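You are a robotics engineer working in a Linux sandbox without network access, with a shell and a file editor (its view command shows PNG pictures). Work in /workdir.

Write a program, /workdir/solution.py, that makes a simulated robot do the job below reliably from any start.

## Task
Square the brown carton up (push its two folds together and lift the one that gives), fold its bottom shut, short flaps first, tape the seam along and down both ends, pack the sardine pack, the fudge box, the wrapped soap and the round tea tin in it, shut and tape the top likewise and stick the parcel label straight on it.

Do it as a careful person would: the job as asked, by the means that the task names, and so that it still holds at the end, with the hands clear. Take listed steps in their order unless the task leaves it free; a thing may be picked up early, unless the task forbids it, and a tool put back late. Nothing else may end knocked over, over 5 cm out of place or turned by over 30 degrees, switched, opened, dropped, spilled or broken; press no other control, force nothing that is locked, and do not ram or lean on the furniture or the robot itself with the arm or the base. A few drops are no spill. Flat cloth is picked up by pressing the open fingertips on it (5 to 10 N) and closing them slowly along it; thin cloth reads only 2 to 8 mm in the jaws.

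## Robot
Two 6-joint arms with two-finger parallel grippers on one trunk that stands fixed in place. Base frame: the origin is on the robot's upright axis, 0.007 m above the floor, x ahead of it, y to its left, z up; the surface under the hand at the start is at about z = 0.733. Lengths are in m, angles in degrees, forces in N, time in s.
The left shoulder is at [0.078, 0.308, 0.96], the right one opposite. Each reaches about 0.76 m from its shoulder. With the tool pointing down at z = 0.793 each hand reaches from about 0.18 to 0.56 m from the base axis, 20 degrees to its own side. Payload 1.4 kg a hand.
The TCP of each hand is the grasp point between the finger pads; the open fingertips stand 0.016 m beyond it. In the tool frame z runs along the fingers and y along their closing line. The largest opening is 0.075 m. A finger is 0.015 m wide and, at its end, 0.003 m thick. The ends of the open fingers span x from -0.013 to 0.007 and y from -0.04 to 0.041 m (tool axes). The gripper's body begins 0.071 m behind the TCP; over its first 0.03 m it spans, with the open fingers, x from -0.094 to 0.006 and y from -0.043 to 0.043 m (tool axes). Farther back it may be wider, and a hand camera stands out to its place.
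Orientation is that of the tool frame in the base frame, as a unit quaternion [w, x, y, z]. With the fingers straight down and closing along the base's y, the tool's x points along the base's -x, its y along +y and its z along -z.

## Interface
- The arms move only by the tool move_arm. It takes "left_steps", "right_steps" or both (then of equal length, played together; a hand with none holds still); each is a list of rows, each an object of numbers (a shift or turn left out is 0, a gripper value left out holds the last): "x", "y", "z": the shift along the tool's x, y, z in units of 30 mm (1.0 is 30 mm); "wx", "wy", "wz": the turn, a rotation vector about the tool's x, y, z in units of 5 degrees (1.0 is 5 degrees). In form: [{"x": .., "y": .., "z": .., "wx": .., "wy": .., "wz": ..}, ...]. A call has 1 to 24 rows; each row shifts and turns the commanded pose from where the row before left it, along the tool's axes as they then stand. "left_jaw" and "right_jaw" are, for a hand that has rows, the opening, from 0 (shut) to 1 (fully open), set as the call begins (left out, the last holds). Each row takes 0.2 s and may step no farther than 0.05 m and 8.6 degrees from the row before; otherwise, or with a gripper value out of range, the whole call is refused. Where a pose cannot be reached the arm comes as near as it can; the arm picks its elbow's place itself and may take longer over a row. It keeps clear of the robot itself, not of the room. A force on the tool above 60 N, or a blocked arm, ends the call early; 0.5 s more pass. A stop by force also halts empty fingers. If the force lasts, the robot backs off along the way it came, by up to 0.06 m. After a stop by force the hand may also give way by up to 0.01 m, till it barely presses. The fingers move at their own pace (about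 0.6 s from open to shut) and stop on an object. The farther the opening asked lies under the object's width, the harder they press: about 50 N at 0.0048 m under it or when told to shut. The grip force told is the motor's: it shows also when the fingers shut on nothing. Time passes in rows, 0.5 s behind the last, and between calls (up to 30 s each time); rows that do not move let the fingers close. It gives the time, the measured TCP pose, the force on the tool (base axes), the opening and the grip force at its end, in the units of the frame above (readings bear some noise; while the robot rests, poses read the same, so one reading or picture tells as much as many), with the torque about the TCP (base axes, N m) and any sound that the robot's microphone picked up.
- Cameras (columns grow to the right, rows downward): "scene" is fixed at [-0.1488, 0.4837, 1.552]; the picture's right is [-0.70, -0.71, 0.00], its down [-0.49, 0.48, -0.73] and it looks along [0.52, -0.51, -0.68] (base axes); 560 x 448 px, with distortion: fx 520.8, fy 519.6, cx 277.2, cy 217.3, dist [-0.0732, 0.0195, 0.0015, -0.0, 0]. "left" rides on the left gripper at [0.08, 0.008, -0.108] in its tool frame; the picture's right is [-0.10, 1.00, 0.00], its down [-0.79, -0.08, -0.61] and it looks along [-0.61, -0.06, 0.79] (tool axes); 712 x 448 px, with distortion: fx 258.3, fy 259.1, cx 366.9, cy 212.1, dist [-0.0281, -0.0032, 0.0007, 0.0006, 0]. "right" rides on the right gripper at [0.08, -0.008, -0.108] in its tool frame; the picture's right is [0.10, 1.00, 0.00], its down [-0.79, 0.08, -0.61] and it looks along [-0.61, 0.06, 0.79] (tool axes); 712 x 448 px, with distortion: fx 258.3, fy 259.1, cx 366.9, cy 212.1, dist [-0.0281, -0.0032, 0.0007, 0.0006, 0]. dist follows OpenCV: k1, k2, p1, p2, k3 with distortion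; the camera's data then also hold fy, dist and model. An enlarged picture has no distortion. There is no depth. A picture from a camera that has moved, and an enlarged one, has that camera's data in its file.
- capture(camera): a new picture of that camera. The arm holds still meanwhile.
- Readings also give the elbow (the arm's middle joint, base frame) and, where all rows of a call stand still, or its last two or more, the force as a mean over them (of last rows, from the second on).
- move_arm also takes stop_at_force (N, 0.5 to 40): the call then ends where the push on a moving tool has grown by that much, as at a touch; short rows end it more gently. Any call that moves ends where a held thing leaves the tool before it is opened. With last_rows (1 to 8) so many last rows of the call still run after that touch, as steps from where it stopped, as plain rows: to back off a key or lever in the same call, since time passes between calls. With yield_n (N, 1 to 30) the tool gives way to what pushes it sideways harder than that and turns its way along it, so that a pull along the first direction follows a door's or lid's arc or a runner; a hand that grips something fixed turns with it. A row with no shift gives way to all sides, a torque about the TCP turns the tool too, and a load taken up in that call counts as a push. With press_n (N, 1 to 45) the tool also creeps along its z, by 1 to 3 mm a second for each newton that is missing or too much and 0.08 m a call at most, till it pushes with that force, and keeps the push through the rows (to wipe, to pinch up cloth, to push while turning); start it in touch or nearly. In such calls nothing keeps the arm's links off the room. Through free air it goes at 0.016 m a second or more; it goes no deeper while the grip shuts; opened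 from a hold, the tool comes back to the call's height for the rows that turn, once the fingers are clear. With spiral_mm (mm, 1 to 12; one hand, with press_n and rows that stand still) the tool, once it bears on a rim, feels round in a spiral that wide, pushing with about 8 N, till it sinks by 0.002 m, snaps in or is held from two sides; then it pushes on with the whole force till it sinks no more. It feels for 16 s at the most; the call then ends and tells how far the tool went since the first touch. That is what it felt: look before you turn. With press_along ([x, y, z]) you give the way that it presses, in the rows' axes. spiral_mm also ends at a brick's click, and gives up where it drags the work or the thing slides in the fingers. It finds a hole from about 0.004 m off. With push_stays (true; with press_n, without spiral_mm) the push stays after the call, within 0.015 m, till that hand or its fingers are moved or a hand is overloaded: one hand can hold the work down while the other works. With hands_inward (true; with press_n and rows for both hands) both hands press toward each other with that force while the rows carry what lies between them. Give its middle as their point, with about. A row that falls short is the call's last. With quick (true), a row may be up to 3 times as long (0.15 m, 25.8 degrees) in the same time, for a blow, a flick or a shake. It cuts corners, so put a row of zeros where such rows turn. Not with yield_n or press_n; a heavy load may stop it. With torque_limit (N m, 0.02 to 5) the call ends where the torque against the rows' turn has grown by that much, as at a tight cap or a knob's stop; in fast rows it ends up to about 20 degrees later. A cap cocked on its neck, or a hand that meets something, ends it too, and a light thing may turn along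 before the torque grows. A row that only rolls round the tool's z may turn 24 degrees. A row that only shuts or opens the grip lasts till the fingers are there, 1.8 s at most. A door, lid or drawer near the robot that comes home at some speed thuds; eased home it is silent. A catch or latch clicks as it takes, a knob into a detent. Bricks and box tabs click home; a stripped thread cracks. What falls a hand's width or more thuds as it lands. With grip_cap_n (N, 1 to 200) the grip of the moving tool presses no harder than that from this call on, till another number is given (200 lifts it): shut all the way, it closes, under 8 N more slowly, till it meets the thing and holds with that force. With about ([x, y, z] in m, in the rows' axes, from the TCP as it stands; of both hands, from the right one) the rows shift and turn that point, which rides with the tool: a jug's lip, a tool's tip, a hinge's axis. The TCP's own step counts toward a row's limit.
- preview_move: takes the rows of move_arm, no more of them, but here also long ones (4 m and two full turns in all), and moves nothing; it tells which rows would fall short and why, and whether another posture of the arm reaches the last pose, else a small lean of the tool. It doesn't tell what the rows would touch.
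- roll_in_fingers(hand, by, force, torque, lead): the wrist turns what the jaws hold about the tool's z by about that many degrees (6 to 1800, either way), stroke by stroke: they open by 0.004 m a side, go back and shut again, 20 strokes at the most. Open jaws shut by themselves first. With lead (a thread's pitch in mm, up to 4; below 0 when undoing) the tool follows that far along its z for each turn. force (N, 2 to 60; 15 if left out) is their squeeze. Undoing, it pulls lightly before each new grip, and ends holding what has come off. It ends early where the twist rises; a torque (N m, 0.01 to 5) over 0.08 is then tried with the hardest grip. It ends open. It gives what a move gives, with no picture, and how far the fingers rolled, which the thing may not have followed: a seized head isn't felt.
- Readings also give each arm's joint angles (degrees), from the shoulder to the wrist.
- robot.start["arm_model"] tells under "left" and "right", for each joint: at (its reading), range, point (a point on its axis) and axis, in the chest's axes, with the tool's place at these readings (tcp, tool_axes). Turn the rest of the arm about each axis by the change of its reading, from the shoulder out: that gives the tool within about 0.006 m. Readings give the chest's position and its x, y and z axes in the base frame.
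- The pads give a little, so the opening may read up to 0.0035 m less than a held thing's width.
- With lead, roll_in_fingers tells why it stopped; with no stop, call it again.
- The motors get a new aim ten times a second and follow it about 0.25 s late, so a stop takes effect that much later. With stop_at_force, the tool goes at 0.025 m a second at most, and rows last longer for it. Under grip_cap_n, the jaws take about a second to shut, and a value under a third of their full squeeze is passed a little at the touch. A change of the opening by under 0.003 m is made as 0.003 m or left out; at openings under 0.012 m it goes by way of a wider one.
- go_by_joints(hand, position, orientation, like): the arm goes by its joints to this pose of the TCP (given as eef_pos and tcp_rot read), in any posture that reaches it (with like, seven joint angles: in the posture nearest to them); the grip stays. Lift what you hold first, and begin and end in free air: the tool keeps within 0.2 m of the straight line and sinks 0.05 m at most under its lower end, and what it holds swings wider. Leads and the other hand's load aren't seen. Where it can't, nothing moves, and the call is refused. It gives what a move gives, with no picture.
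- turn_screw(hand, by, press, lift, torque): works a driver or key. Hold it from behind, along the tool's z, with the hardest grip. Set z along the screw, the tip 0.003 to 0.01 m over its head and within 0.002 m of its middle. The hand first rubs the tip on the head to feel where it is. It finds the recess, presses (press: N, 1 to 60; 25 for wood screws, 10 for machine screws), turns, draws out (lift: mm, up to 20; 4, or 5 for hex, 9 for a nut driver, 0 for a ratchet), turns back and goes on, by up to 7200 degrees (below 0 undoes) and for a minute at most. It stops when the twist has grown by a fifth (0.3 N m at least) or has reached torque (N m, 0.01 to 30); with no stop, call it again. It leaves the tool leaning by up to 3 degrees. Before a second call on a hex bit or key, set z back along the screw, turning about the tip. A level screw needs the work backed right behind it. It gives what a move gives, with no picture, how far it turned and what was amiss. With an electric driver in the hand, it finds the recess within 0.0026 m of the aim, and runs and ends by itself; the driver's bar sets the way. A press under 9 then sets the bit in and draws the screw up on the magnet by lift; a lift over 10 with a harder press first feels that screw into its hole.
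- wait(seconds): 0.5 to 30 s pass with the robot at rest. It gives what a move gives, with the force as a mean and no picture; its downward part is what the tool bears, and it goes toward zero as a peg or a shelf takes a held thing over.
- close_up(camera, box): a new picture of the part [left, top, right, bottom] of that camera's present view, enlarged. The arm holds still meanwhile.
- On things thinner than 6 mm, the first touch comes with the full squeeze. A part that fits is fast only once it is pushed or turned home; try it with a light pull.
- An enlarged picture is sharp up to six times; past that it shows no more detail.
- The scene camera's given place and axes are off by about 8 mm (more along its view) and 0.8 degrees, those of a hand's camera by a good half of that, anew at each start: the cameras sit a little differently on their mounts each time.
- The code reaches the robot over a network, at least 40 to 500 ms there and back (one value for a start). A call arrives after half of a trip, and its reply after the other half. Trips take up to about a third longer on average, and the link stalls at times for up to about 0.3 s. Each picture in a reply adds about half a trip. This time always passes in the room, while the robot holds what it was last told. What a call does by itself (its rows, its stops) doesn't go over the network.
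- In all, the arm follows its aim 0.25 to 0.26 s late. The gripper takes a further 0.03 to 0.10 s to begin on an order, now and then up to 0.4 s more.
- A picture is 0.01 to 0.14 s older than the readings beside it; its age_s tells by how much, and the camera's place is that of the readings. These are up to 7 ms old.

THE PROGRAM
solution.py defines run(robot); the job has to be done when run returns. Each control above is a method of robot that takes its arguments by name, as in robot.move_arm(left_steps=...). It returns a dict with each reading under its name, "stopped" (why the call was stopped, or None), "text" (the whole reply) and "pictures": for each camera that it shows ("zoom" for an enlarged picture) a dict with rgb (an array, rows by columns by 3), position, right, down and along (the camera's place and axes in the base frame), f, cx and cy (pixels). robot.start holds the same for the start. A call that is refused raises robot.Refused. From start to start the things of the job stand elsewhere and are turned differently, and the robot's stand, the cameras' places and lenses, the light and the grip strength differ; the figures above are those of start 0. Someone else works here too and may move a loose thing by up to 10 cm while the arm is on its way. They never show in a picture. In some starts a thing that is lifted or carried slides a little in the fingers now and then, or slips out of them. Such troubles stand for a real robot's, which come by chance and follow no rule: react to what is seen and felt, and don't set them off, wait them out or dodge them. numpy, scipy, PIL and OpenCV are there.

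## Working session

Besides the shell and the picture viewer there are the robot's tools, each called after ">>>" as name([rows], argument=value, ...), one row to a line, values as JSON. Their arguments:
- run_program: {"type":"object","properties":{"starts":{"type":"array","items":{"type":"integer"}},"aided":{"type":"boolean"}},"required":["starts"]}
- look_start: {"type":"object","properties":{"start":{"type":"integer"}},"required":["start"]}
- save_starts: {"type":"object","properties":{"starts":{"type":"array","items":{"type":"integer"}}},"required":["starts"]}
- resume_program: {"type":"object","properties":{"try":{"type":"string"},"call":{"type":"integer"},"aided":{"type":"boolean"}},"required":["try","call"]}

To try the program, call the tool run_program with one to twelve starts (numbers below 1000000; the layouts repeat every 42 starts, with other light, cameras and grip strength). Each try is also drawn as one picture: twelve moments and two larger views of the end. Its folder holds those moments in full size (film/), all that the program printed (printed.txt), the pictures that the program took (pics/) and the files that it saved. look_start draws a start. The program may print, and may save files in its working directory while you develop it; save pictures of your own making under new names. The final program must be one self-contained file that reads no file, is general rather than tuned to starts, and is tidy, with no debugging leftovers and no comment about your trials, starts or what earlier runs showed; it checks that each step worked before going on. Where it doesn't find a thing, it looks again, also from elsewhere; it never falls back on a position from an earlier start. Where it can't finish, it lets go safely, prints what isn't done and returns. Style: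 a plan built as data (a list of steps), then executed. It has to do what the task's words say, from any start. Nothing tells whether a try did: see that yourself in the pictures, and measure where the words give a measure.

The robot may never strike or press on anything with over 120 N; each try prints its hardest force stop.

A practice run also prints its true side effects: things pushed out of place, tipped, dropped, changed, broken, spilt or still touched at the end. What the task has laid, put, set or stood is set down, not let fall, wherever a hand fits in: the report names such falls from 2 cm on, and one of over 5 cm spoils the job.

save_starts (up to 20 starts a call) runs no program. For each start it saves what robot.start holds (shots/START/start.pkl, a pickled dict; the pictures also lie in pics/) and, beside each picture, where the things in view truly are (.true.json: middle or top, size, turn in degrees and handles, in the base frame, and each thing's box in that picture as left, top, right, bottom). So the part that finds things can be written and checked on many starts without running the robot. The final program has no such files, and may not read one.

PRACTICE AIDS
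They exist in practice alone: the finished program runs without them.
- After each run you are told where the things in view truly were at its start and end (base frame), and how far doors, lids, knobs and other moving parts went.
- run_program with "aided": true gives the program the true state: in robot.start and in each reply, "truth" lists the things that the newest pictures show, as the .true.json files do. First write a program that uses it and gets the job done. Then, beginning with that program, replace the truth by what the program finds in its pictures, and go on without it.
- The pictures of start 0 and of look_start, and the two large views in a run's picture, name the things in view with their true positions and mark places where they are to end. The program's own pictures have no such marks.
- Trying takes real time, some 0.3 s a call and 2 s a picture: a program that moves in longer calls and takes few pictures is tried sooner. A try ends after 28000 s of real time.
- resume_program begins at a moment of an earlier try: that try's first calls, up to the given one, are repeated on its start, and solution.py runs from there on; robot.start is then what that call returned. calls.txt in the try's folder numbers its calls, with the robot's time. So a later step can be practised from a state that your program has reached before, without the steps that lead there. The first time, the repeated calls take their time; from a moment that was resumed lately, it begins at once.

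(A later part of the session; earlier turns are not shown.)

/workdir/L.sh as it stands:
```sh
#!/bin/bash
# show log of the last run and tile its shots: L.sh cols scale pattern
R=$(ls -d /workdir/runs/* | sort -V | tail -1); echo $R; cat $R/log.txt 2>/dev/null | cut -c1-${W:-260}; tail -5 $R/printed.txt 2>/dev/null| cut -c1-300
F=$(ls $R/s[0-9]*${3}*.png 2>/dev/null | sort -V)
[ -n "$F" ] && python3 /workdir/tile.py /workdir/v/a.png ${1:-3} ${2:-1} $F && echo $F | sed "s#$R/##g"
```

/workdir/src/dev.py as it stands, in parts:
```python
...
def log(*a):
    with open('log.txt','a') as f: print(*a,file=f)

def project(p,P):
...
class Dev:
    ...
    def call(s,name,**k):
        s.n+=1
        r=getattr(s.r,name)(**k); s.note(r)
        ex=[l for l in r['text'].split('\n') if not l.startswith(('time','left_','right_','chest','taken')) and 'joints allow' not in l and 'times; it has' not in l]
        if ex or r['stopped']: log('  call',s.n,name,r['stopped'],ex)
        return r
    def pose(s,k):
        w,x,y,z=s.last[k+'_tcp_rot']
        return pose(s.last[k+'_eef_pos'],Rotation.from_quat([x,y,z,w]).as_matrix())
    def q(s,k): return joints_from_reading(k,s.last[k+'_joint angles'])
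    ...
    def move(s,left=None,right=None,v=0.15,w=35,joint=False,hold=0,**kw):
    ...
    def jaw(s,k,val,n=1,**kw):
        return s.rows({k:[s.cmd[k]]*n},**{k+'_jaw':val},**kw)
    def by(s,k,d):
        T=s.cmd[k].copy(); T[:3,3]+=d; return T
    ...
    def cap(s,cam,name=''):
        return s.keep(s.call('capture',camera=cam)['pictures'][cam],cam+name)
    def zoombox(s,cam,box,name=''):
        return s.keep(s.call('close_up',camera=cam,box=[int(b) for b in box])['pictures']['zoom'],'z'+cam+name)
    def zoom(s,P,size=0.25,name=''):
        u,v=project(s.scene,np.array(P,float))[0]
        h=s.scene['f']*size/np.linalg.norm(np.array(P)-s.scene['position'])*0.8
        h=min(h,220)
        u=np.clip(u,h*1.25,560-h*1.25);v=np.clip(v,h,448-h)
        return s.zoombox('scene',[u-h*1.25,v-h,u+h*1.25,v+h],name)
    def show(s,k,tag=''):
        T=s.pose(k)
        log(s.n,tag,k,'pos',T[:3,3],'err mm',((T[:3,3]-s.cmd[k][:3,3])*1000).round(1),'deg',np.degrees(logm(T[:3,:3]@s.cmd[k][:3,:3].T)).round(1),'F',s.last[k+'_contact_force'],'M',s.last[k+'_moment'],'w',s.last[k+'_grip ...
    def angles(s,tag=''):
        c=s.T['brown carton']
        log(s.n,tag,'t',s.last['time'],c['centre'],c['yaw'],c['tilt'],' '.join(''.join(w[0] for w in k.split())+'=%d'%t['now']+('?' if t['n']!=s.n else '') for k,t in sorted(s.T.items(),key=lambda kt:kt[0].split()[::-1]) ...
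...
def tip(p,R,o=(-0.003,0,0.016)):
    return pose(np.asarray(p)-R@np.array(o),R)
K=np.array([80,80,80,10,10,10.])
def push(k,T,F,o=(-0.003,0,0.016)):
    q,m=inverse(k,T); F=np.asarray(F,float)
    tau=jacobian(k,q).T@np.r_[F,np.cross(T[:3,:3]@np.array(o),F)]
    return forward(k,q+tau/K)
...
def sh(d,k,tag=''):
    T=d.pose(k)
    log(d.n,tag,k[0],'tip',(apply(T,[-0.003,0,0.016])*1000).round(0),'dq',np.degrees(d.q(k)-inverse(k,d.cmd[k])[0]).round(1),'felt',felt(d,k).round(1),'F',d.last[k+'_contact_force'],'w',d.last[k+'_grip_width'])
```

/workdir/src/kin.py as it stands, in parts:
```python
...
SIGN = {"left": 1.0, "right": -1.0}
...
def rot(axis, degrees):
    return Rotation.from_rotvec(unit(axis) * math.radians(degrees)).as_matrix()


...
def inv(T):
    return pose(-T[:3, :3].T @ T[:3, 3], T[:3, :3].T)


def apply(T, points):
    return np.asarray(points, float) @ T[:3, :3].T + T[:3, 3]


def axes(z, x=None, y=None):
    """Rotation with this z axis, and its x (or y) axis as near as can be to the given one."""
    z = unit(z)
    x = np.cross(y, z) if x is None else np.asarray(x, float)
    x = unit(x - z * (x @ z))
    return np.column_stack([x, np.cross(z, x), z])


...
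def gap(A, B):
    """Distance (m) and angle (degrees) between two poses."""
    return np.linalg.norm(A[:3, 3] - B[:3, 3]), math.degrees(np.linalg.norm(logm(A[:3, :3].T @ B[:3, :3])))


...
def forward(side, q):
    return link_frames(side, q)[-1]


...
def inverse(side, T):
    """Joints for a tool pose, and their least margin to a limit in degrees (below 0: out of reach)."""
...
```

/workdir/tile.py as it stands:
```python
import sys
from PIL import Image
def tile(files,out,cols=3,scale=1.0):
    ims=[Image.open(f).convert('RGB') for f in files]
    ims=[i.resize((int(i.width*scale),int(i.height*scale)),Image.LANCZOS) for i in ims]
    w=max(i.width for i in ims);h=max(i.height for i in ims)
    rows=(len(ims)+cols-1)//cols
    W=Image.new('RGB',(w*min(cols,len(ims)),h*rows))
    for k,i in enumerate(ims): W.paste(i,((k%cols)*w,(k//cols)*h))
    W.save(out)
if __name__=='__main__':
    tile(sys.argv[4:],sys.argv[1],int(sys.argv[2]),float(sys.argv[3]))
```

>>> resume_program(try="006_start9", call=9, aided=true)

```text
start 9: the program ran to its end; ended at 64 s after 29 calls; force stops 0; side effects: gift carton right is still touched; picture: runs/009_start9/film.png
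truly, at the start (base frame, m): brown carton middle [0.442, -0.023, 0.742], turned -98.0 degrees; sardine pack middle [0.343, 0.222, 0.754], turned -174.0 degrees; brown carton inside top [0.398, -0.016, 0.829], turned -98.0 degrees; fudge box middle [0.32, 0.341, 0.76], turned 26.0 degrees; wrapped soap middle [0.438, 0.256, 0.755], turned -89.0 degrees; round tea tin middle [0.519, 0.308, 0.76], turned -158.0 degrees; parcel label middle [0.58, 0.167, 0.815], turned -56.0 degrees; brown carton front bottom flap middle [0.349, -0.01, 0.742], turned to 0.0 degrees (shut 90.0, open 0.0); brown carton left bottom flap middle [0.358, 0.025, 0.749], turned to 0.0 degrees (shut 90.0, open 0.0); brown carton back bottom flap middle [0.325, -0.178, 0.752], turned to 0.0 degrees (shut 90.0, open 0.0); brown carton right bottom flap middle [0.324, -0.213, 0.745], turned to -0.0 degrees (shut 90.0, open 0.0); brown carton left wall middle [0.447, 0.012, 0.749], turned to 2.0 degrees (shut 90.0, open 0.0); brown carton back wall middle [0.418, -0.191, 0.752], turned to 178.0 degrees (shut 90.0, open 0.0); brown carton right wall middle [0.413, -0.226, 0.745], turned to 2.0 degrees (shut 90.0, open 0.0); label feeder middle [0.601, 0.181, 0.778], turned -56.0 degrees; brown carton front top flap middle [0.535, -0.036, 0.742], turned to 0.0 degrees (shut 90.0, open 0.0)
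truly, at the end (base frame, m): brown carton middle [0.425, -0.104, 0.742], turned -97.0 degrees; sardine pack middle [0.343, 0.222, 0.754], turned -174.0 degrees; brown carton inside top [0.381, -0.098, 0.829], turned -97.0 degrees; fudge box middle [0.32, 0.341, 0.76], turned 26.0 degrees; wrapped soap middle [0.438, 0.256, 0.755], turned -89.0 degrees; round tea tin middle [0.519, 0.308, 0.76], turned -158.0 degrees; parcel label middle [0.58, 0.167, 0.815], turned -56.0 degrees; brown carton left wall middle [0.437, -0.003, 0.827], turned to 76.4 degrees (shut 90.0, open 0.0); brown carton right wall middle [0.408, -0.244, 0.826], turned to 76.4 degrees (shut 90.0, open 0.0); brown carton left top flap middle [0.527, -0.015, 0.827], turned to 1.4 degrees (shut 90.0, open 0.0); brown carton left bottom flap middle [0.348, 0.008, 0.827], turned to 0.0 degrees (shut 90.0, open 0.0); brown carton right top flap middle [0.497, -0.255, 0.826], turned to -0.0 degrees (shut 90.0, open 0.0); brown carton right bottom flap middle [0.318, -0.233, 0.826], turned to -0.0 degrees (shut 90.0, open 0.0); brown carton back wall middle [0.42, -0.143, 0.911], turned to 103.6 degrees (shut 90.0, open 0.0); brown carton back top flap middle [0.513, -0.155, 0.911], turned to 0.0 degrees (shut 90.0, open 0.0); brown carton back bottom flap middle [0.327, -0.132, 0.911], turned to 0.0 degrees (shut 90.0, open 0.0)
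truly, parts that move: brown carton front bottom flap turns from 90 (shut) to 0 (open) degrees: 0 at the start, 0 to 0.8 on the way, 0.8 at the end; brown carton left bottom flap turns from 90 (shut) to 0 (open) degrees: 0 at the start, 0 to 0 on the way, 0 at the end; brown carton back bottom flap turns from 90 (shut) to 0 (open) degrees: 0 at the start, 0 to 0 on the way, 0 at the end; brown carton right bottom flap turns from 90 (shut) to 0 (open) degrees: -0 at the start, -0 to -0 on the way, -0 at the end; brown carton left wall turns from 90 (shut) to 0 (open) degrees: 2 at the start, 2 to 135 on the way, 76.4 at the end; brown carton back wall turns from 90 (shut) to 0 (open) degrees: 178 at the start, 45 to 178 on the way, 103.6 at the end; brown carton right wall turns from 90 (shut) to 0 (open) degrees: 2 at the start, 2 to 135 on the way, 76.4 at the end; brown carton front top flap turns from 90 (shut) to 0 (open) degrees: 0 at the start, 0 to 0.3 on the way, 0.3 at the end
```

```bash
cd /workdir && ./L.sh 4 0.6 | sed 's/bbf.*bw=/bw=/; s/dq.*felt/felt/; s/ F .*//'
```

```text
/workdir/runs/009_start9
10  l tip [450.  28. 742.] felt [2.  7.7 8.5]
10  r tip [ 402. -375.  741.] felt [ 0.4 -4.9  6.5]
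11 20 l tip [449.  28. 742.] felt [ 2.2 13.  11.1]
11  r tip [ 400. -367.  748.] felt [ -1.5 -18.9  -0.2]
11  t 18.4 [0.431, -0.082, 0.744] -98.0 1 bw=178 lw=2 rw=2
12 28 l tip [448.  28. 742.] felt [ 2.7 17.6 14.3]
12  r tip [ 397. -363.  750.] felt [ -2.7 -26.3  -0.4]
12  t 19.8 [0.43, -0.081, 0.744] -98.0 1 bw=178 lw=2 rw=2
13 34 l tip [448.  28. 742.] felt [ 3.  20.9 16.4]
13  r tip [ 396. -360.  751.] felt [ -3.5 -31.4  -1. ]
13  t 21.1 [0.43, -0.08, 0.742] -98.0 0 bw=175 lw=4 rw=4
  call 14 move_arm stopped in row 3 (right hand): the arm was blocked; the commanded pose is now the measured one ['stops so far: 1', 'stopped in row 3 (right hand): the arm was blocked; the commanded pose is now the measured one']
14 40 l tip [450.  35. 742.] felt [-0.  -0.1 -0.1]
14  r tip [ 394. -366.  752.] felt [-0.  -0.1  0.2]
14  t 22.4 [0.429, -0.079, 0.742] -98.0 0 bw=174 lw=5 rw=5
  call 15 move_arm stopped in row 14 (right hand): the arm was blocked; the commanded pose is now the measured one ['stops so far: 2', 'stopped in row 14 (right hand): the arm was blocked; the commanded pose is now the measured one']
15 46 l tip [451.  36. 742.] felt [0.1 0.1 0. ]
15  r tip [ 388. -363.  763.] felt [ 0.  -0.1  0.1]
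15  t 25.7 [0.428, -0.077, 0.745] -99.0 1 bw=173 lw=6 rw=6
  call 16 move_arm None ['stops so far: 2']
16 12 r tip [ 389. -356.  771.] felt [ -3.5 -20.4  -0.3]
16  t 28.3 [0.428, -0.076, 0.742] -99.0 0 bw=168 lw=12 rw=12
  call 17 move_arm None ['stops so far: 2']
17 25 r tip [ 390. -348.  803.] felt [ -2.4 -13.3  -0.4]
17  t 29.5 [0.428, -0.076, 0.742] -99.0 0 bw=156 lw=23 rw=23
  call 18 move_arm None ['stops so far: 2']
18 40 r tip [ 396. -319.  841.] felt [-1.1 -6.  -0.9]
18  t 30.8 [0.428, -0.077, 0.743] -99.0 0 bw=138 lw=41 rw=41
  call 19 move_arm None ['stops so far: 2']
19 60 r tip [ 403. -273.  875.] felt [-0.2 -2.5 -1. ]
19  t 32.2 [0.428, -0.078, 0.746] -99.0 1 bw=120 lw=59 rw=59
  call 20 move_arm None ['stops so far: 2']
20 75 r tip [ 406. -239.  892.] felt [-1.1 -2.4 -0.2]
20  t 33.4 [0.426, -0.078, 0.747] -100.0 2 bw=106 lw=73 rw=73
  call 21 move_arm None ['stops so far: 2']
21 90 r tip [ 416. -199.  899.] felt [-0.9 -1.9  0.4]
21  t 35.0 [0.426, -0.078, 0.748] -100.0 2 bw=90 lw=89 rw=89
  call 23 move_arm None ['stops so far: 2']
23 85 r tip [ 418. -215.  902.] felt [ 0.9  2.4 -1.1]
23  t 36.6 [0.429, -0.078, 0.75] -99.0 3 bw=96 lw=83 rw=83
  call 24 move_arm None ['stops so far: 2']
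24 75 r tip [ 411. -244.  899.] felt [ 0.6  2.  -1.2]
24  t 37.8 [0.43, -0.078, 0.751] -98.0 4 bw=109 lw=70 rw=70
  call 25 move_arm None ['stops so far: 2']
25 65 r tip [ 409. -270.  897.] felt [ 0.6  2.2 -0.5]
25  t 39.1 [0.43, -0.078, 0.755] -98.0 6 bw=123 lw=56 rw=56
  call 26 move_arm None ['stops so far: 2']
26 55 r tip [ 406. -295.  882.] felt [ 0.6  2.3 -0.7]
26  t 40.3 [0.43, -0.079, 0.747] -98.0 2 bw=126 lw=53 rw=53
  call 28 move_arm None ['stops so far: 2']
28 75 r tip [ 407. -238.  893.] felt [-1.  -1.6 -0.3]
28  t 42.8 [0.428, -0.079, 0.743] -99.0 0 bw=103 lw=76 rw=76
  call 29 move_arm None ['stops so far: 2']
29 90 r tip [ 416. -199.  899.] felt [-1.  -1.9  0.5]
29  t 44.2 [0.428, -0.079, 0.743] -99.0 1 bw=88 lw=91 rw=91
  call 30 move_arm None ['stops so far: 2']
30 105 r tip [ 422. -159.  896.] felt [-0.8 -4.4  4. ]
30  t 45.7 [0.427, -0.091, 0.744] -98.0 1 bw=69 lw=110 rw=110
  call 31 move_arm None ['stops so far: 2']
31 120 r tip [ 423. -125.  887.] felt [-2.  -6.3  5.7]
31  t 47.1 [0.422, -0.117, 0.767] -98.0 2 bw=45 lw=135 rw=135
  call 33 move_arm None ['stops so far: 2']
33 110 r tip [ 423. -148.  890.] felt [ 0.3  2.2 -2.7]
33  t 49.0 [0.426, -0.104, 0.748] -97.0 3 bw=58 lw=121 rw=121
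  call 34 move_arm None ['stops so far: 2']
34 95 r tip [ 417. -190.  898.] felt [ 0.2  2.4 -3.2]
34  t 50.4 [0.425, -0.104, 0.742] -97.0 0 bw=75 lw=104 rw=104
  call 35 move_arm None ['stops so far: 2']
35 80 r tip [ 413. -229.  905.] felt [ 0.5  2.9 -1.6]
35  t 51.9 [0.425, -0.104, 0.742] -97.0 0 bw=89 lw=90 rw=90
  call 36 move_arm None ['stops so far: 2']
36 65 r tip [ 409. -268.  900.] felt [ 0.8  3.  -0.6]
36  t 53.3 [0.425, -0.104, 0.742] -97.0 0 bw=103 lw=76 rw=76
  call 38 wait None ['stops so far: 2']
38  t 64.2 [0.425, -0.104, 0.742] -97.0 0 bw=103 lw=76 rw=76
s022_zscene.png s027_zscene.png s032_zscene.png s037_zscene.png
```

View /workdir/v/a.png

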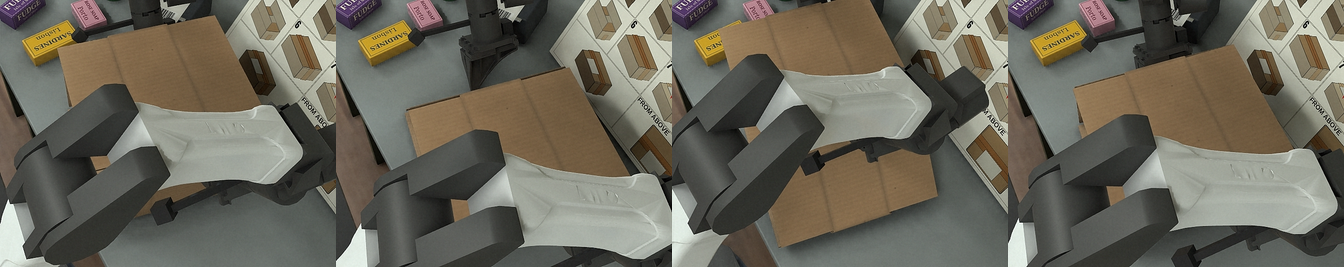

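```bash
cd /workdir
sed -i "s/not l.startswith(('time',/not l.startswith(('time','stops so far','stopped in',/" src/dev.py
cat > solution.py <<'E'
import sys; sys.path.insert(0,'/workdir/src')
from dev import *
def run(robot):
    d=Dev(robot,'009_start9/st21.pkl'); C=d.C; ey=C[:3,1]
    def hand(k,y,z,tilt):
        return C@tip([0,y,z],rot(X,-SIGN[k]*tilt)@axes(-Z,-X))
    def away():
        d.move(right=[d.by('right',C[:3,:3]@[0,-0.03,-0.02]),hand('right',-0.30,0.10,40)],v=0.1); d.angles('released')
        d.call('wait',seconds=4); d.angles('later')
    away()
    for a in (100,120,140):
        t=math.radians(a)
        if a>100: d.move(left=hand('left',0.122,-0.01,60))
        d.move(right=[hand('right',-0.20,0.10,40),hand('right',-0.125,0.13,40),hand('right',-0.122-0.13*math.cos(t),0.13*math.sin(t),40)],v=0.08,hold=5); d.angles('pushed')
        away()
    d.move(right=hand('right',-0.45,0.2,30))
    d.zoom(apply(C,[0,-0.0,0.05]),0.2)
E
```

```text
(no output)
```

>>> resume_program(try="009_start9", call=21, aided=true)

```text
start 9: the program ran to its end; ended at 86 s after 16 calls; force stops 0; side effects: gift carton left is still touched; gift label is still touched; picture: runs/010_start9/film.png
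truly, at the start (base frame, m): brown carton middle [0.442, -0.023, 0.742], turned -98.0 degrees; sardine pack middle [0.343, 0.222, 0.754], turned -174.0 degrees; brown carton inside top [0.398, -0.016, 0.829], turned -98.0 degrees; fudge box middle [0.32, 0.341, 0.76], turned 26.0 degrees; wrapped soap middle [0.438, 0.256, 0.755], turned -89.0 degrees; round tea tin middle [0.519, 0.308, 0.76], turned -158.0 degrees; parcel label middle [0.58, 0.167, 0.815], turned -56.0 degrees; brown carton front bottom flap middle [0.349, -0.01, 0.742], turned to 0.0 degrees (shut 90.0, open 0.0); brown carton left bottom flap middle [0.358, 0.025, 0.749], turned to 0.0 degrees (shut 90.0, open 0.0); brown carton back bottom flap middle [0.325, -0.178, 0.752], turned to 0.0 degrees (shut 90.0, open 0.0); brown carton right bottom flap middle [0.324, -0.213, 0.745], turned to -0.0 degrees (shut 90.0, open 0.0); brown carton left wall middle [0.447, 0.012, 0.749], turned to 2.0 degrees (shut 90.0, open 0.0); brown carton back wall middle [0.418, -0.191, 0.752], turned to 178.0 degrees (shut 90.0, open 0.0); brown carton right wall middle [0.413, -0.226, 0.745], turned to 2.0 degrees (shut 90.0, open 0.0); label feeder middle [0.601, 0.181, 0.778], turned -56.0 degrees; brown carton front top flap middle [0.535, -0.036, 0.742], turned to 0.0 degrees (shut 90.0, open 0.0)
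truly, at the end (base frame, m): brown carton middle [0.426, -0.108, 0.752], turned -97.0 degrees; sardine pack middle [0.343, 0.222, 0.754], turned -174.0 degrees; brown carton inside top [0.38, -0.11, 0.838], turned -97.0 degrees; fudge box middle [0.32, 0.341, 0.76], turned 26.0 degrees; wrapped soap middle [0.438, 0.256, 0.755], turned -89.0 degrees; round tea tin middle [0.519, 0.308, 0.76], turned -158.0 degrees; parcel label middle [0.58, 0.167, 0.815], turned -56.0 degrees; brown carton left wall middle [0.43, -0.07, 0.79], turned to 21.6 degrees (shut 90.0, open 0.0); brown carton left top flap middle [0.519, -0.08, 0.79], turned to 0.0 degrees (shut 90.0, open 0.0); brown carton left bottom flap middle [0.341, -0.059, 0.79], turned to 0.0 degrees (shut 90.0, open 0.0); brown carton front top flap middle [0.519, -0.119, 0.752], turned to 0.2 degrees (shut 90.0, open 0.0); brown carton front bottom flap middle [0.332, -0.097, 0.752], turned to 0.2 degrees (shut 90.0, open 0.0); brown carton right wall middle [0.402, -0.308, 0.767], turned to 21.6 degrees (shut 90.0, open 0.0); brown carton back wall middle [0.406, -0.27, 0.805], turned to 158.4 degrees (shut 90.0, open 0.0); brown carton right top flap middle [0.491, -0.319, 0.767], turned to -0.1 degrees (shut 90.0, open 0.0); brown carton right bottom flap middle [0.313, -0.298, 0.767], turned to -0.1 degrees (shut 90.0, open 0.0)
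truly, parts that move: brown carton front bottom flap turns from 90 (shut) to 0 (open) degrees: 0 at the start, 0 to 0.2 on the way, 0.2 at the end; brown carton left bottom flap turns from 90 (shut) to 0 (open) degrees: 0 at the start, 0 to 0 on the way, 0 at the end; brown carton back bottom flap turns from 90 (shut) to 0 (open) degrees: 0 at the start, 0 to 0 on the way, 0 at the end; brown carton right bottom flap turns from 90 (shut) to 0 (open) degrees: -0 at the start, -0.1 to -0 on the way, -0.1 at the end; brown carton left wall turns from 90 (shut) to 0 (open) degrees: 2 at the start, 2 to 89.9 on the way, 21.6 at the end; brown carton back wall turns from 90 (shut) to 0 (open) degrees: 178 at the start, 90.1 to 178 on the way, 158.4 at the end; brown carton right wall turns from 90 (shut) to 0 (open) degrees: 2 at the start, 2 to 89.9 on the way, 21.6 at the end; brown carton front top flap turns from 90 (shut) to 0 (open) degrees: 0 at the start, 0 to 0.2 on the way, 0.2 at the end
```

```bash
cd /workdir && ./L.sh 4 1 | sed 's/bbf.*bw=/bw=/; s/dq.*felt/felt/; s/ F .*//'; head -3 runs/009*/calls.txt
```

```text
/workdir/runs/010_start9
22 released t 37.8 [0.431, -0.078, 0.742] -98.0 0 bw=155 lw=24 rw=24
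23 later t 42.4 [0.431, -0.078, 0.742] -98.0 0 bw=155 lw=24 rw=24
24 pushed t 47.1 [0.431, -0.078, 0.742] -98.0 0 bw=155 lw=24 rw=24
25 released t 49.9 [0.431, -0.078, 0.742] -98.0 0 bw=155 lw=24 rw=24
26 later t 54.5 [0.431, -0.078, 0.742] -98.0 0 bw=155 lw=24 rw=24
  call 28 move_arm None ['the left wrist leant on something, up to 4 N']
28 pushed t 61.4 [0.425, -0.107, 0.751] -97.0 4 bw=158 lw=21 rw=21
  call 29 move_arm None ['the left wrist leant on something, up to 4 N']
29 released t 64.6 [0.425, -0.107, 0.751] -97.0 4 bw=158 lw=21 rw=21
  call 30 wait None ['the left wrist leant on something, up to 13 N']
30 later t 69.3 [0.425, -0.108, 0.752] -97.0 5 bw=158 lw=21 rw=21
  call 31 move_arm None ['the left wrist leant on something, up to 15 N']
  call 32 move_arm None ['the left wrist leant on something, up to 14 N']
  call 33 move_arm None ['the left wrist leant on something, up to 14 N']
33 pushed t 76.5 [0.426, -0.108, 0.752] -97.0 5 bw=158 lw=21 rw=21
  call 34 move_arm None ['the left wrist leant on something, up to 14 N']
34 released t 80.2 [0.426, -0.108, 0.752] -97.0 5 bw=158 lw=21 rw=21
  call 35 wait None ['the left wrist leant on something, up to 13 N']
35 later t 84.8 [0.426, -0.108, 0.752] -97.0 5 bw=158 lw=21 rw=21
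  OUT OF REACH right -42.539986810645416 [-43.7689  66.8362 -76.2392 118.4679  23.6112 -40.7892]
  call 36 move_arm None ['right hand out of reach, approached as far as the arm can: row 3 (row 3: joint 4 at its end (1 is at the shoulder); short by 0.011 m and 0.0 degrees)', 'the left wrist leant on something, up to 14 N']
s037_zscene.png
1 2.5 s move_arm
2 4.5 s move_arm
3 6.5 s move_arm
```

View /workdir/v/a.png

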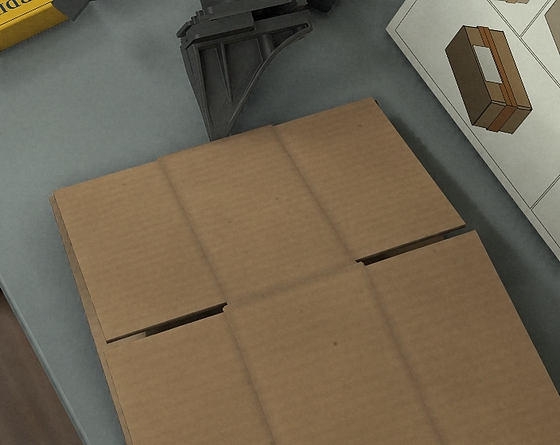

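```bash
cd /workdir
cat > solution.py <<'E'
import sys; sys.path.insert(0,'/workdir/src')
from dev import *
CAM=pose([0.08,-0.008,-0.108],axes([-0.61,0.06,0.79],[0.1,1,0]))
def run(robot):
    d=Dev(robot)
    P=np.array([0.487,-0.625,0.78])
    for off in ([0,0,0.23],[0.02,-0.14,0.19],[0.0,0.15,0.18],[0.1,-0.05,0.21],[-0.14,0,0.31]):
        c=P+off; best=None
        tgt=P if off[2]<0.3 else np.array([c[0],c[1],0.78])
        for yaw in range(-180,180,10):
          for up in (0,10,20,28):
            Rc=axes(tgt-c,y=[math.cos(math.radians(yaw)),math.sin(math.radians(yaw)),0])@rot(X,-up)
            T=pose(c,Rc)@inv(CAM); m=min(inverse('right',T)[1],20)+up*0.3
            if T[2,3]>0.85 and (best is None or m>best[0]): best=(m,T,up)
        log(best[0],best[2]); 
        if best[0]<5: continue
        d.move(right=best[1],joint=True,v=0.2)
        p=d.cap('right'); u,v=project(p,tgt)[0]; h=45 if off[2]<0.3 else 100
        v=max(v,h)
        d.zoombox('right',[u-h*1.59,v-h,u+h*1.59,v+h])
    d.move(right=pose([0.3,-0.25,0.95],axes(-Z,-X)),joint=True)
    d.zoom(P,0.05); d.zoom([0.3,-0.62,0.78],0.12)
E
```

```text
(no output)
```

>>> run_program(starts=[4], aided=true)

```text
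start 4: the program ran to its end; ended at 28 s after 14 calls; force stops 0; side effects: none; picture: runs/011_start4/film.png
truly, at the start (base frame, m): brown carton middle [0.371, -0.158, 0.751], turned -95.0 degrees; sardine pack middle [0.264, 0.197, 0.763], turned -78.0 degrees; brown carton inside top [0.327, -0.154, 0.838], turned -95.0 degrees; fudge box middle [0.458, 0.225, 0.767], turned 163.0 degrees; wrapped soap middle [0.337, 0.0, 0.763], turned 1.0 degrees; round tea tin middle [0.233, 0.04, 0.77], turned -100.0 degrees; parcel label middle [0.519, 0.09, 0.825], turned -95.0 degrees; brown carton left bottom flap middle [0.285, -0.115, 0.758], turned to 0.0 degrees (shut 90.0, open 0.0); brown carton front bottom flap middle [0.278, -0.149, 0.751], turned to 0.0 degrees (shut 90.0, open 0.0); brown carton left wall middle [0.374, -0.123, 0.758], turned to 2.0 degrees (shut 90.0, open 0.0); brown carton back bottom flap middle [0.262, -0.318, 0.761], turned to 0.0 degrees (shut 90.0, open 0.0); brown carton left top flap middle [0.464, -0.131, 0.758], turned to 0.0 degrees (shut 90.0, open 0.0); brown carton front top flap middle [0.464, -0.166, 0.751], turned to 0.0 degrees (shut 90.0, open 0.0); brown carton back wall middle [0.355, -0.327, 0.761], turned to 178.0 degrees (shut 90.0, open 0.0); brown carton right bottom flap middle [0.263, -0.354, 0.754], turned to -0.0 degrees (shut 90.0, open 0.0); brown carton right wall middle [0.352, -0.362, 0.754], turned to 2.0 degrees (shut 90.0, open 0.0)
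truly, at the end (base frame, m): brown carton middle [0.371, -0.158, 0.751], turned -95.0 degrees; sardine pack middle [0.264, 0.197, 0.763], turned -78.0 degrees; brown carton inside top [0.327, -0.154, 0.838], turned -95.0 degrees; fudge box middle [0.458, 0.225, 0.767], turned 163.0 degrees; wrapped soap middle [0.337, 0.0, 0.763], turned 1.0 degrees; round tea tin middle [0.233, 0.04, 0.77], turned -100.0 degrees; parcel label middle [0.519, 0.09, 0.825], turned -95.0 degrees; brown carton back bottom flap middle [0.262, -0.318, 0.761], turned to 0.0 degrees (shut 90.0, open 0.0); brown carton back wall middle [0.355, -0.327, 0.761], turned to 178.0 degrees (shut 90.0, open 0.0); brown carton right bottom flap middle [0.263, -0.354, 0.754], turned to -0.0 degrees (shut 90.0, open 0.0); brown carton right wall middle [0.352, -0.362, 0.754], turned to 2.0 degrees (shut 90.0, open 0.0); brown carton front bottom flap middle [0.278, -0.149, 0.751], turned to 0.0 degrees (shut 90.0, open 0.0); brown carton left bottom flap middle [0.285, -0.115, 0.758], turned to 0.0 degrees (shut 90.0, open 0.0); brown carton left wall middle [0.374, -0.123, 0.758], turned to 2.0 degrees (shut 90.0, open 0.0); brown carton back top flap middle [0.449, -0.336, 0.761], turned to 0.0 degrees (shut 90.0, open 0.0); brown carton right top flap middle [0.442, -0.37, 0.754], turned to -0.0 degrees (shut 90.0, open 0.0)
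truly, parts that move: brown carton left bottom flap turns from 90 (shut) to 0 (open) degrees: 0 at the start, 0 to 0 on the way, 0 at the end; brown carton front bottom flap turns from 90 (shut) to 0 (open) degrees: 0 at the start, 0 to 0 on the way, 0 at the end; brown carton left wall turns from 90 (shut) to 0 (open) degrees: 2 at the start, 2 to 2 on the way, 2 at the end; brown carton back bottom flap turns from 90 (shut) to 0 (open) degrees: 0 at the start, 0 to 0 on the way, 0 at the end; brown carton left top flap turns from 90 (shut) to 0 (open) degrees: 0 at the start, 0 to 0 on the way, 0 at the end; brown carton front top flap turns from 90 (shut) to 0 (open) degrees: 0 at the start, 0 to 0 on the way, 0 at the end; brown carton back wall turns from 90 (shut) to 0 (open) degrees: 178 at the start, 178 to 178 on the way, 178 at the end; brown carton right bottom flap turns from 90 (shut) to 0 (open) degrees: -0 at the start, -0 to -0 on the way, -0 at the end
```

```bash
cd /workdir && ./L.sh 2 1 zright
```

```text
/workdir/runs/011_start4
24.043472027432117 20
-31.44689522578683 0
28.4 28
-33.951444485527254 0
24.66394244121433 20
s003_zright.png s007_zright.png s011_zright.png
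```

View /workdir/v/a.png

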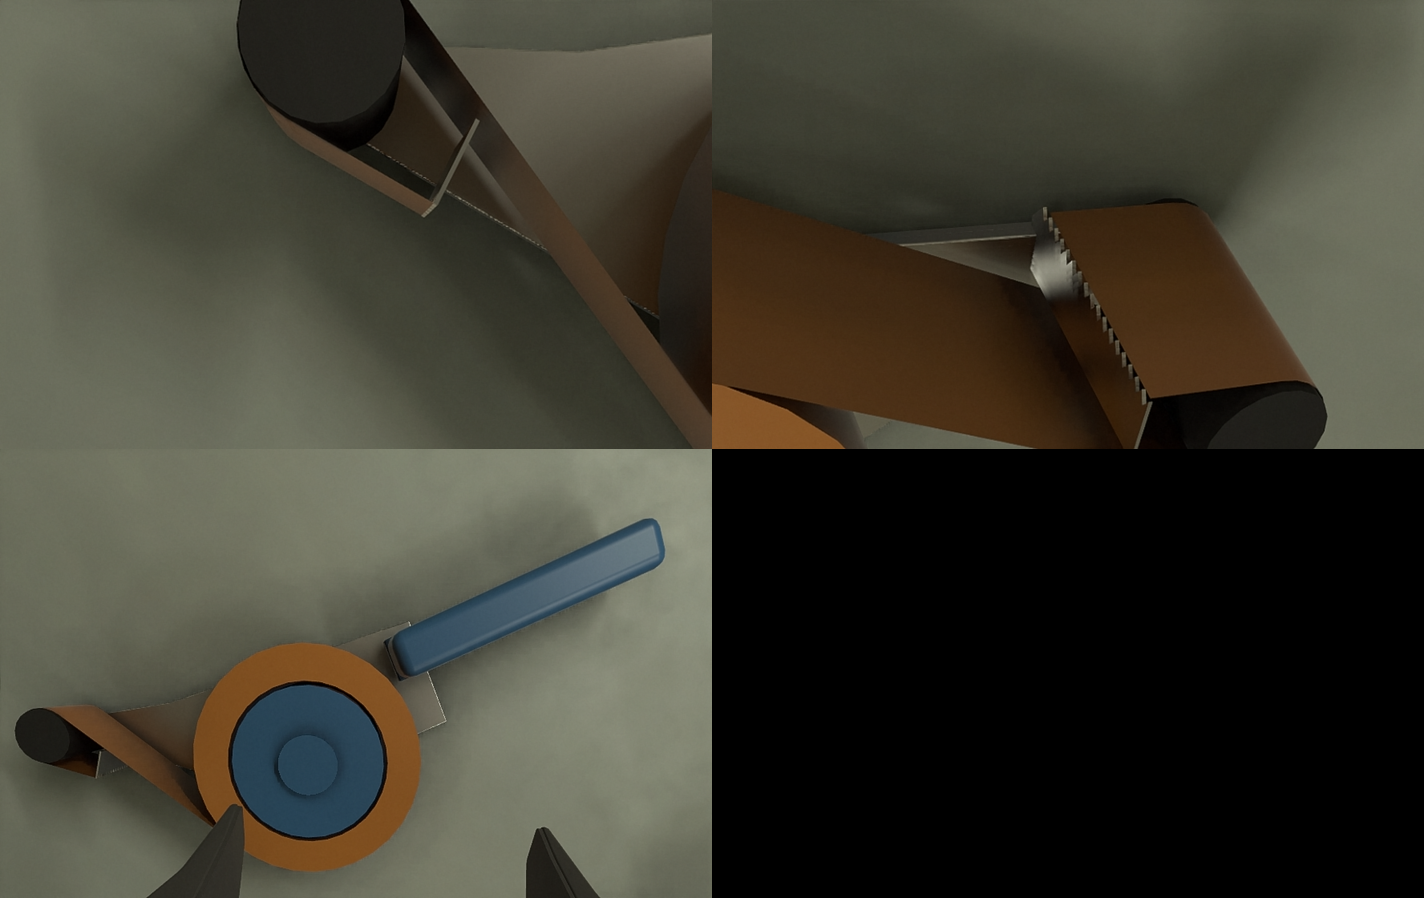

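```bash
cd /workdir && cat > /tmp/g.py <<'E'
import sys; sys.path.insert(0,'/workdir/src')
from dev import *
import cv2
s=pickle.load(open('runs/011_start4/s011_zright.pkl','rb')); p=s['pic']
print({k:v for k,v in p.items() if k!='rgb'})
def back(uv,z):
    r=p['along']+p['right']*(uv[0]-p['cx'])/p['f']+p['down']*(uv[1]-p['cy'])/p['f']
    return p['position']+r*(z-p['position'][2])/r[2]
G=inv(pose([0.348,-0.614,0.749],rot(Z,5)))
z0=0.749
for n,uv,z in (('roll L',(193,309),.054),('roll R',(421,309),.054),('roll T',(307,194),.054),('roll B',(307,424),.054),('hub L',(231,311),.055),('hub R',(385,311),.055),('roller c',(43,287),.055),('roller L',(15,287),.055),('roller R',(71,287),.055),('blade',(96,330),.055),
   ('h0',(402,207),.04),('h1',(661,92),.04),('h0a',(392,188),.04),('h0b',(411,228),.04),('h1a',(653,69),.04),('h1b',(664,115),.04),('plate',(446,273),.002),('plate',(410,174),.002)):
    print(n,apply(G,back(uv,z0+z))*1000)
E
python3 /tmp/g.py; python3 tile.py v/a.png 2 1 runs/011*/s*zscene*.png
```

```text
{'position': array([ 0.3472, -0.6286,  1.0763]), 'right': array([-0.9342,  0.355 ,  0.0346]), 'down': array([0.3457, 0.8778, 0.3316]), 'along': array([ 0.0874,  0.3218, -0.9427]), 'f': 560.2, 'cx': 377.1, 'cy': 422.0, 'age_s': 0.024}
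roll L [ 85.1672 -14.5639  54.    ]
roll R [-13.0056  33.4982  54.    ]
roll T [ 12.1758 -35.9762  54.    ]
roll B [64.1575 61.0939 54.    ]
hub L [69.2181 -5.8586 55.    ]
hub R [ 3.0717 26.5344 55.    ]
roller c [141.5564 -53.623   55.    ]
roller L [153.0368 -59.2247  55.    ]
roller R [130.0378 -48.0027  55.    ]
blade [131.4479 -26.2886  55.    ]
h0 [-25.3051 -12.2564  40.    ]
h1 [-153.0335   -5.2262   40.    ]
h0a [-24.5751 -21.962   40.    ]
h0b [-25.2308  -1.7108  40.    ]
h1a [-152.2786  -15.6922   40.    ]
h1b [-151.6807    4.4931   40.    ]
plate [-36.1282  30.4863   2.    ]
plate [-39.1778 -25.0267   2.    ]
```

View /workdir/v/a.png

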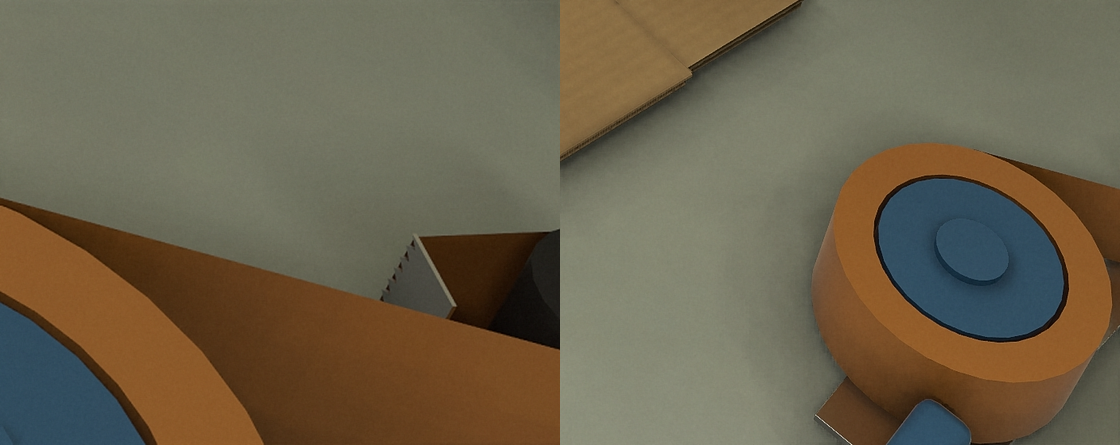

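```bash
cd /workdir
cat >> src/dev.py <<'E'
def jsettle(d,k,T,n=3,tol=0.0015):
    qd=inverse(k,T)[0]
    for i in range(n):
        e=qd-d.q(k); g=gap(d.pose(k),T)
        if g[0]<tol and g[1]<0.6: break
        d.move(**{k:forward(k,inverse(k,d.cmd[k])[0]+e)})
E
cat > solution.py <<'E'
import sys; sys.path.insert(0,'/workdir/src')
from dev import *
def run(robot):
    d=Dev(robot); zt=d.zt=0.749
    G=pose([0.348,-0.614,zt+0.029],rot(Z,5))@pose([0.1405,-0.0495,0])
    GT=d.GT=pose([-0.218,0.032,-0.006],axes(-Z,-X))
    T=G@GT
    def gun(tag=''):
        g=d.T['blue tape gun']; log(d.n,tag,g['n']==d.n,g['centre'],g['yaw'],g['tilt'],g['handles'],g['foot_top_z'],'pred',apply(d.pose('right')@inv(GT),[[-0.1405,0.0495,0],[-0.234,0.0326,0]]).round(3).tolist())
    d.move(right=pose([0,0,0.06])@T,joint=True,right_jaw=0.7); jsettle(d,'right',pose([0,0,0.06])@T); d.show('right')
    d.move(right=d.by('right',[0,0,-0.055]),v=0.06); jsettle(d,'right',T); log(gap(d.pose('right'),T)); gun()
    d.cap('right')
    d.jaw('right',0,4); d.show('right'); gun()
    d.move(right=pose([0,0,0.12])@T,v=0.1); sh(d,'right'); gun()
    d.cap('right')
    # gun upright above the flat carton, moving toward the robot
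    def at(p,beta): return pose(p,axes(-Y,-Z)@rot(Z,-beta))@GT
    for b in (-60,-30,0): log(b,inverse('right',at([0.50,-0.33,zt+0.06],b)))
    d.move(right=at([0.50,-0.33,zt+0.12],-30),joint=True); sh(d,'right'); gun(); d.zoom([0.45,-0.33,0.9],0.25); d.cap('right')
    for z in (0.06,0.04,0.02,0.0):
        d.move(right=at([0.48,-0.33,zt+z],-30),v=0.06); sh(d,'right',z); gun()
    d.zoom([0.45,-0.33,0.8],0.12)
    for x in (0.45,0.42,0.39):
        d.move(right=at([x,-0.33,zt],-30),v=0.06); sh(d,'right',x); gun(); d.angles()
    d.zoom([0.45,-0.33,0.8],0.12)
E
```

```text
(no output)
```

>>> run_program(starts=[4], aided=true)

```text
start 4: the program ran to its end; ended at 32 s after 23 calls; force stops 0; side effects: gift gun is still touched; picture: runs/012_start4/film.png
truly, at the start (base frame, m): brown carton middle [0.371, -0.158, 0.751], turned -95.0 degrees; sardine pack middle [0.264, 0.197, 0.763], turned -78.0 degrees; brown carton inside top [0.327, -0.154, 0.838], turned -95.0 degrees; fudge box middle [0.458, 0.225, 0.767], turned 163.0 degrees; wrapped soap middle [0.337, 0.0, 0.763], turned 1.0 degrees; round tea tin middle [0.233, 0.04, 0.77], turned -100.0 degrees; parcel label middle [0.519, 0.09, 0.825], turned -95.0 degrees; brown carton left bottom flap middle [0.285, -0.115, 0.758], turned to 0.0 degrees (shut 90.0, open 0.0); brown carton front bottom flap middle [0.278, -0.149, 0.751], turned to 0.0 degrees (shut 90.0, open 0.0); brown carton left wall middle [0.374, -0.123, 0.758], turned to 2.0 degrees (shut 90.0, open 0.0); brown carton back bottom flap middle [0.262, -0.318, 0.761], turned to 0.0 degrees (shut 90.0, open 0.0); brown carton left top flap middle [0.464, -0.131, 0.758], turned to 0.0 degrees (shut 90.0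, open 0.0); brown carton front top flap middle [0.464, -0.166, 0.751], turned to 0.0 degrees (shut 90.0, open 0.0); brown carton back wall middle [0.355, -0.327, 0.761], turned to 178.0 degrees (shut 90.0, open 0.0); brown carton right bottom flap middle [0.263, -0.354, 0.754], turned to -0.0 degrees (shut 90.0, open 0.0); brown carton right wall middle [0.352, -0.362, 0.754], turned to 2.0 degrees (shut 90.0, open 0.0)
truly, at the end (base frame, m): brown carton middle [0.371, -0.158, 0.751], turned -95.0 degrees; sardine pack middle [0.264, 0.197, 0.763], turned -78.0 degrees; brown carton inside top [0.327, -0.154, 0.838], turned -95.0 degrees; fudge box middle [0.458, 0.225, 0.767], turned 163.0 degrees; wrapped soap middle [0.337, 0.0, 0.763], turned 1.0 degrees; round tea tin middle [0.233, 0.04, 0.77], turned -100.0 degrees; parcel label middle [0.519, 0.09, 0.825], turned -95.0 degrees; blue tape gun middle [0.368, -0.565, 0.86], turned 5.0 degrees; brown carton right wall middle [0.352, -0.362, 0.754], turned to 2.0 degrees (shut 90.0, open 0.0); brown carton right bottom flap middle [0.263, -0.354, 0.754], turned to -0.0 degrees (shut 90.0, open 0.0); brown carton right top flap middle [0.442, -0.37, 0.754], turned to -0.0 degrees (shut 90.0, open 0.0); brown carton back wall middle [0.355, -0.327, 0.761], turned to 178.0 degrees (shut 90.0, open 0.0); brown carton back bottom flap middle [0.262, -0.318, 0.761], turned to 0.0 degrees (shut 90.0, open 0.0); brown carton back top flap middle [0.449, -0.336, 0.761], turned to 0.0 degrees (shut 90.0, open 0.0); letter scale middle [0.688, -0.694, 0.766], turned -103.0 degrees; brown carton front bottom flap middle [0.278, -0.149, 0.751], turned to 0.0 degrees (shut 90.0, open 0.0)
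truly, parts that move: brown carton left bottom flap turns from 90 (shut) to 0 (open) degrees: 0 at the start, 0 to 0 on the way, 0 at the end; brown carton front bottom flap turns from 90 (shut) to 0 (open) degrees: 0 at the start, 0 to 0 on the way, 0 at the end; brown carton left wall turns from 90 (shut) to 0 (open) degrees: 2 at the start, 2 to 2 on the way, 2 at the end; brown carton back bottom flap turns from 90 (shut) to 0 (open) degrees: 0 at the start, 0 to 0 on the way, 0 at the end; brown carton left top flap turns from 90 (shut) to 0 (open) degrees: 0 at the start, 0 to 0 on the way, 0 at the end; brown carton front top flap turns from 90 (shut) to 0 (open) degrees: 0 at the start, 0 to 0 on the way, 0 at the end; brown carton back wall turns from 90 (shut) to 0 (open) degrees: 178 at the start, 178 to 178 on the way, 178 at the end; brown carton right bottom flap turns from 90 (shut) to 0 (open) degrees: -0 at the start, -0 to -0 on the way, -0 at the end
```

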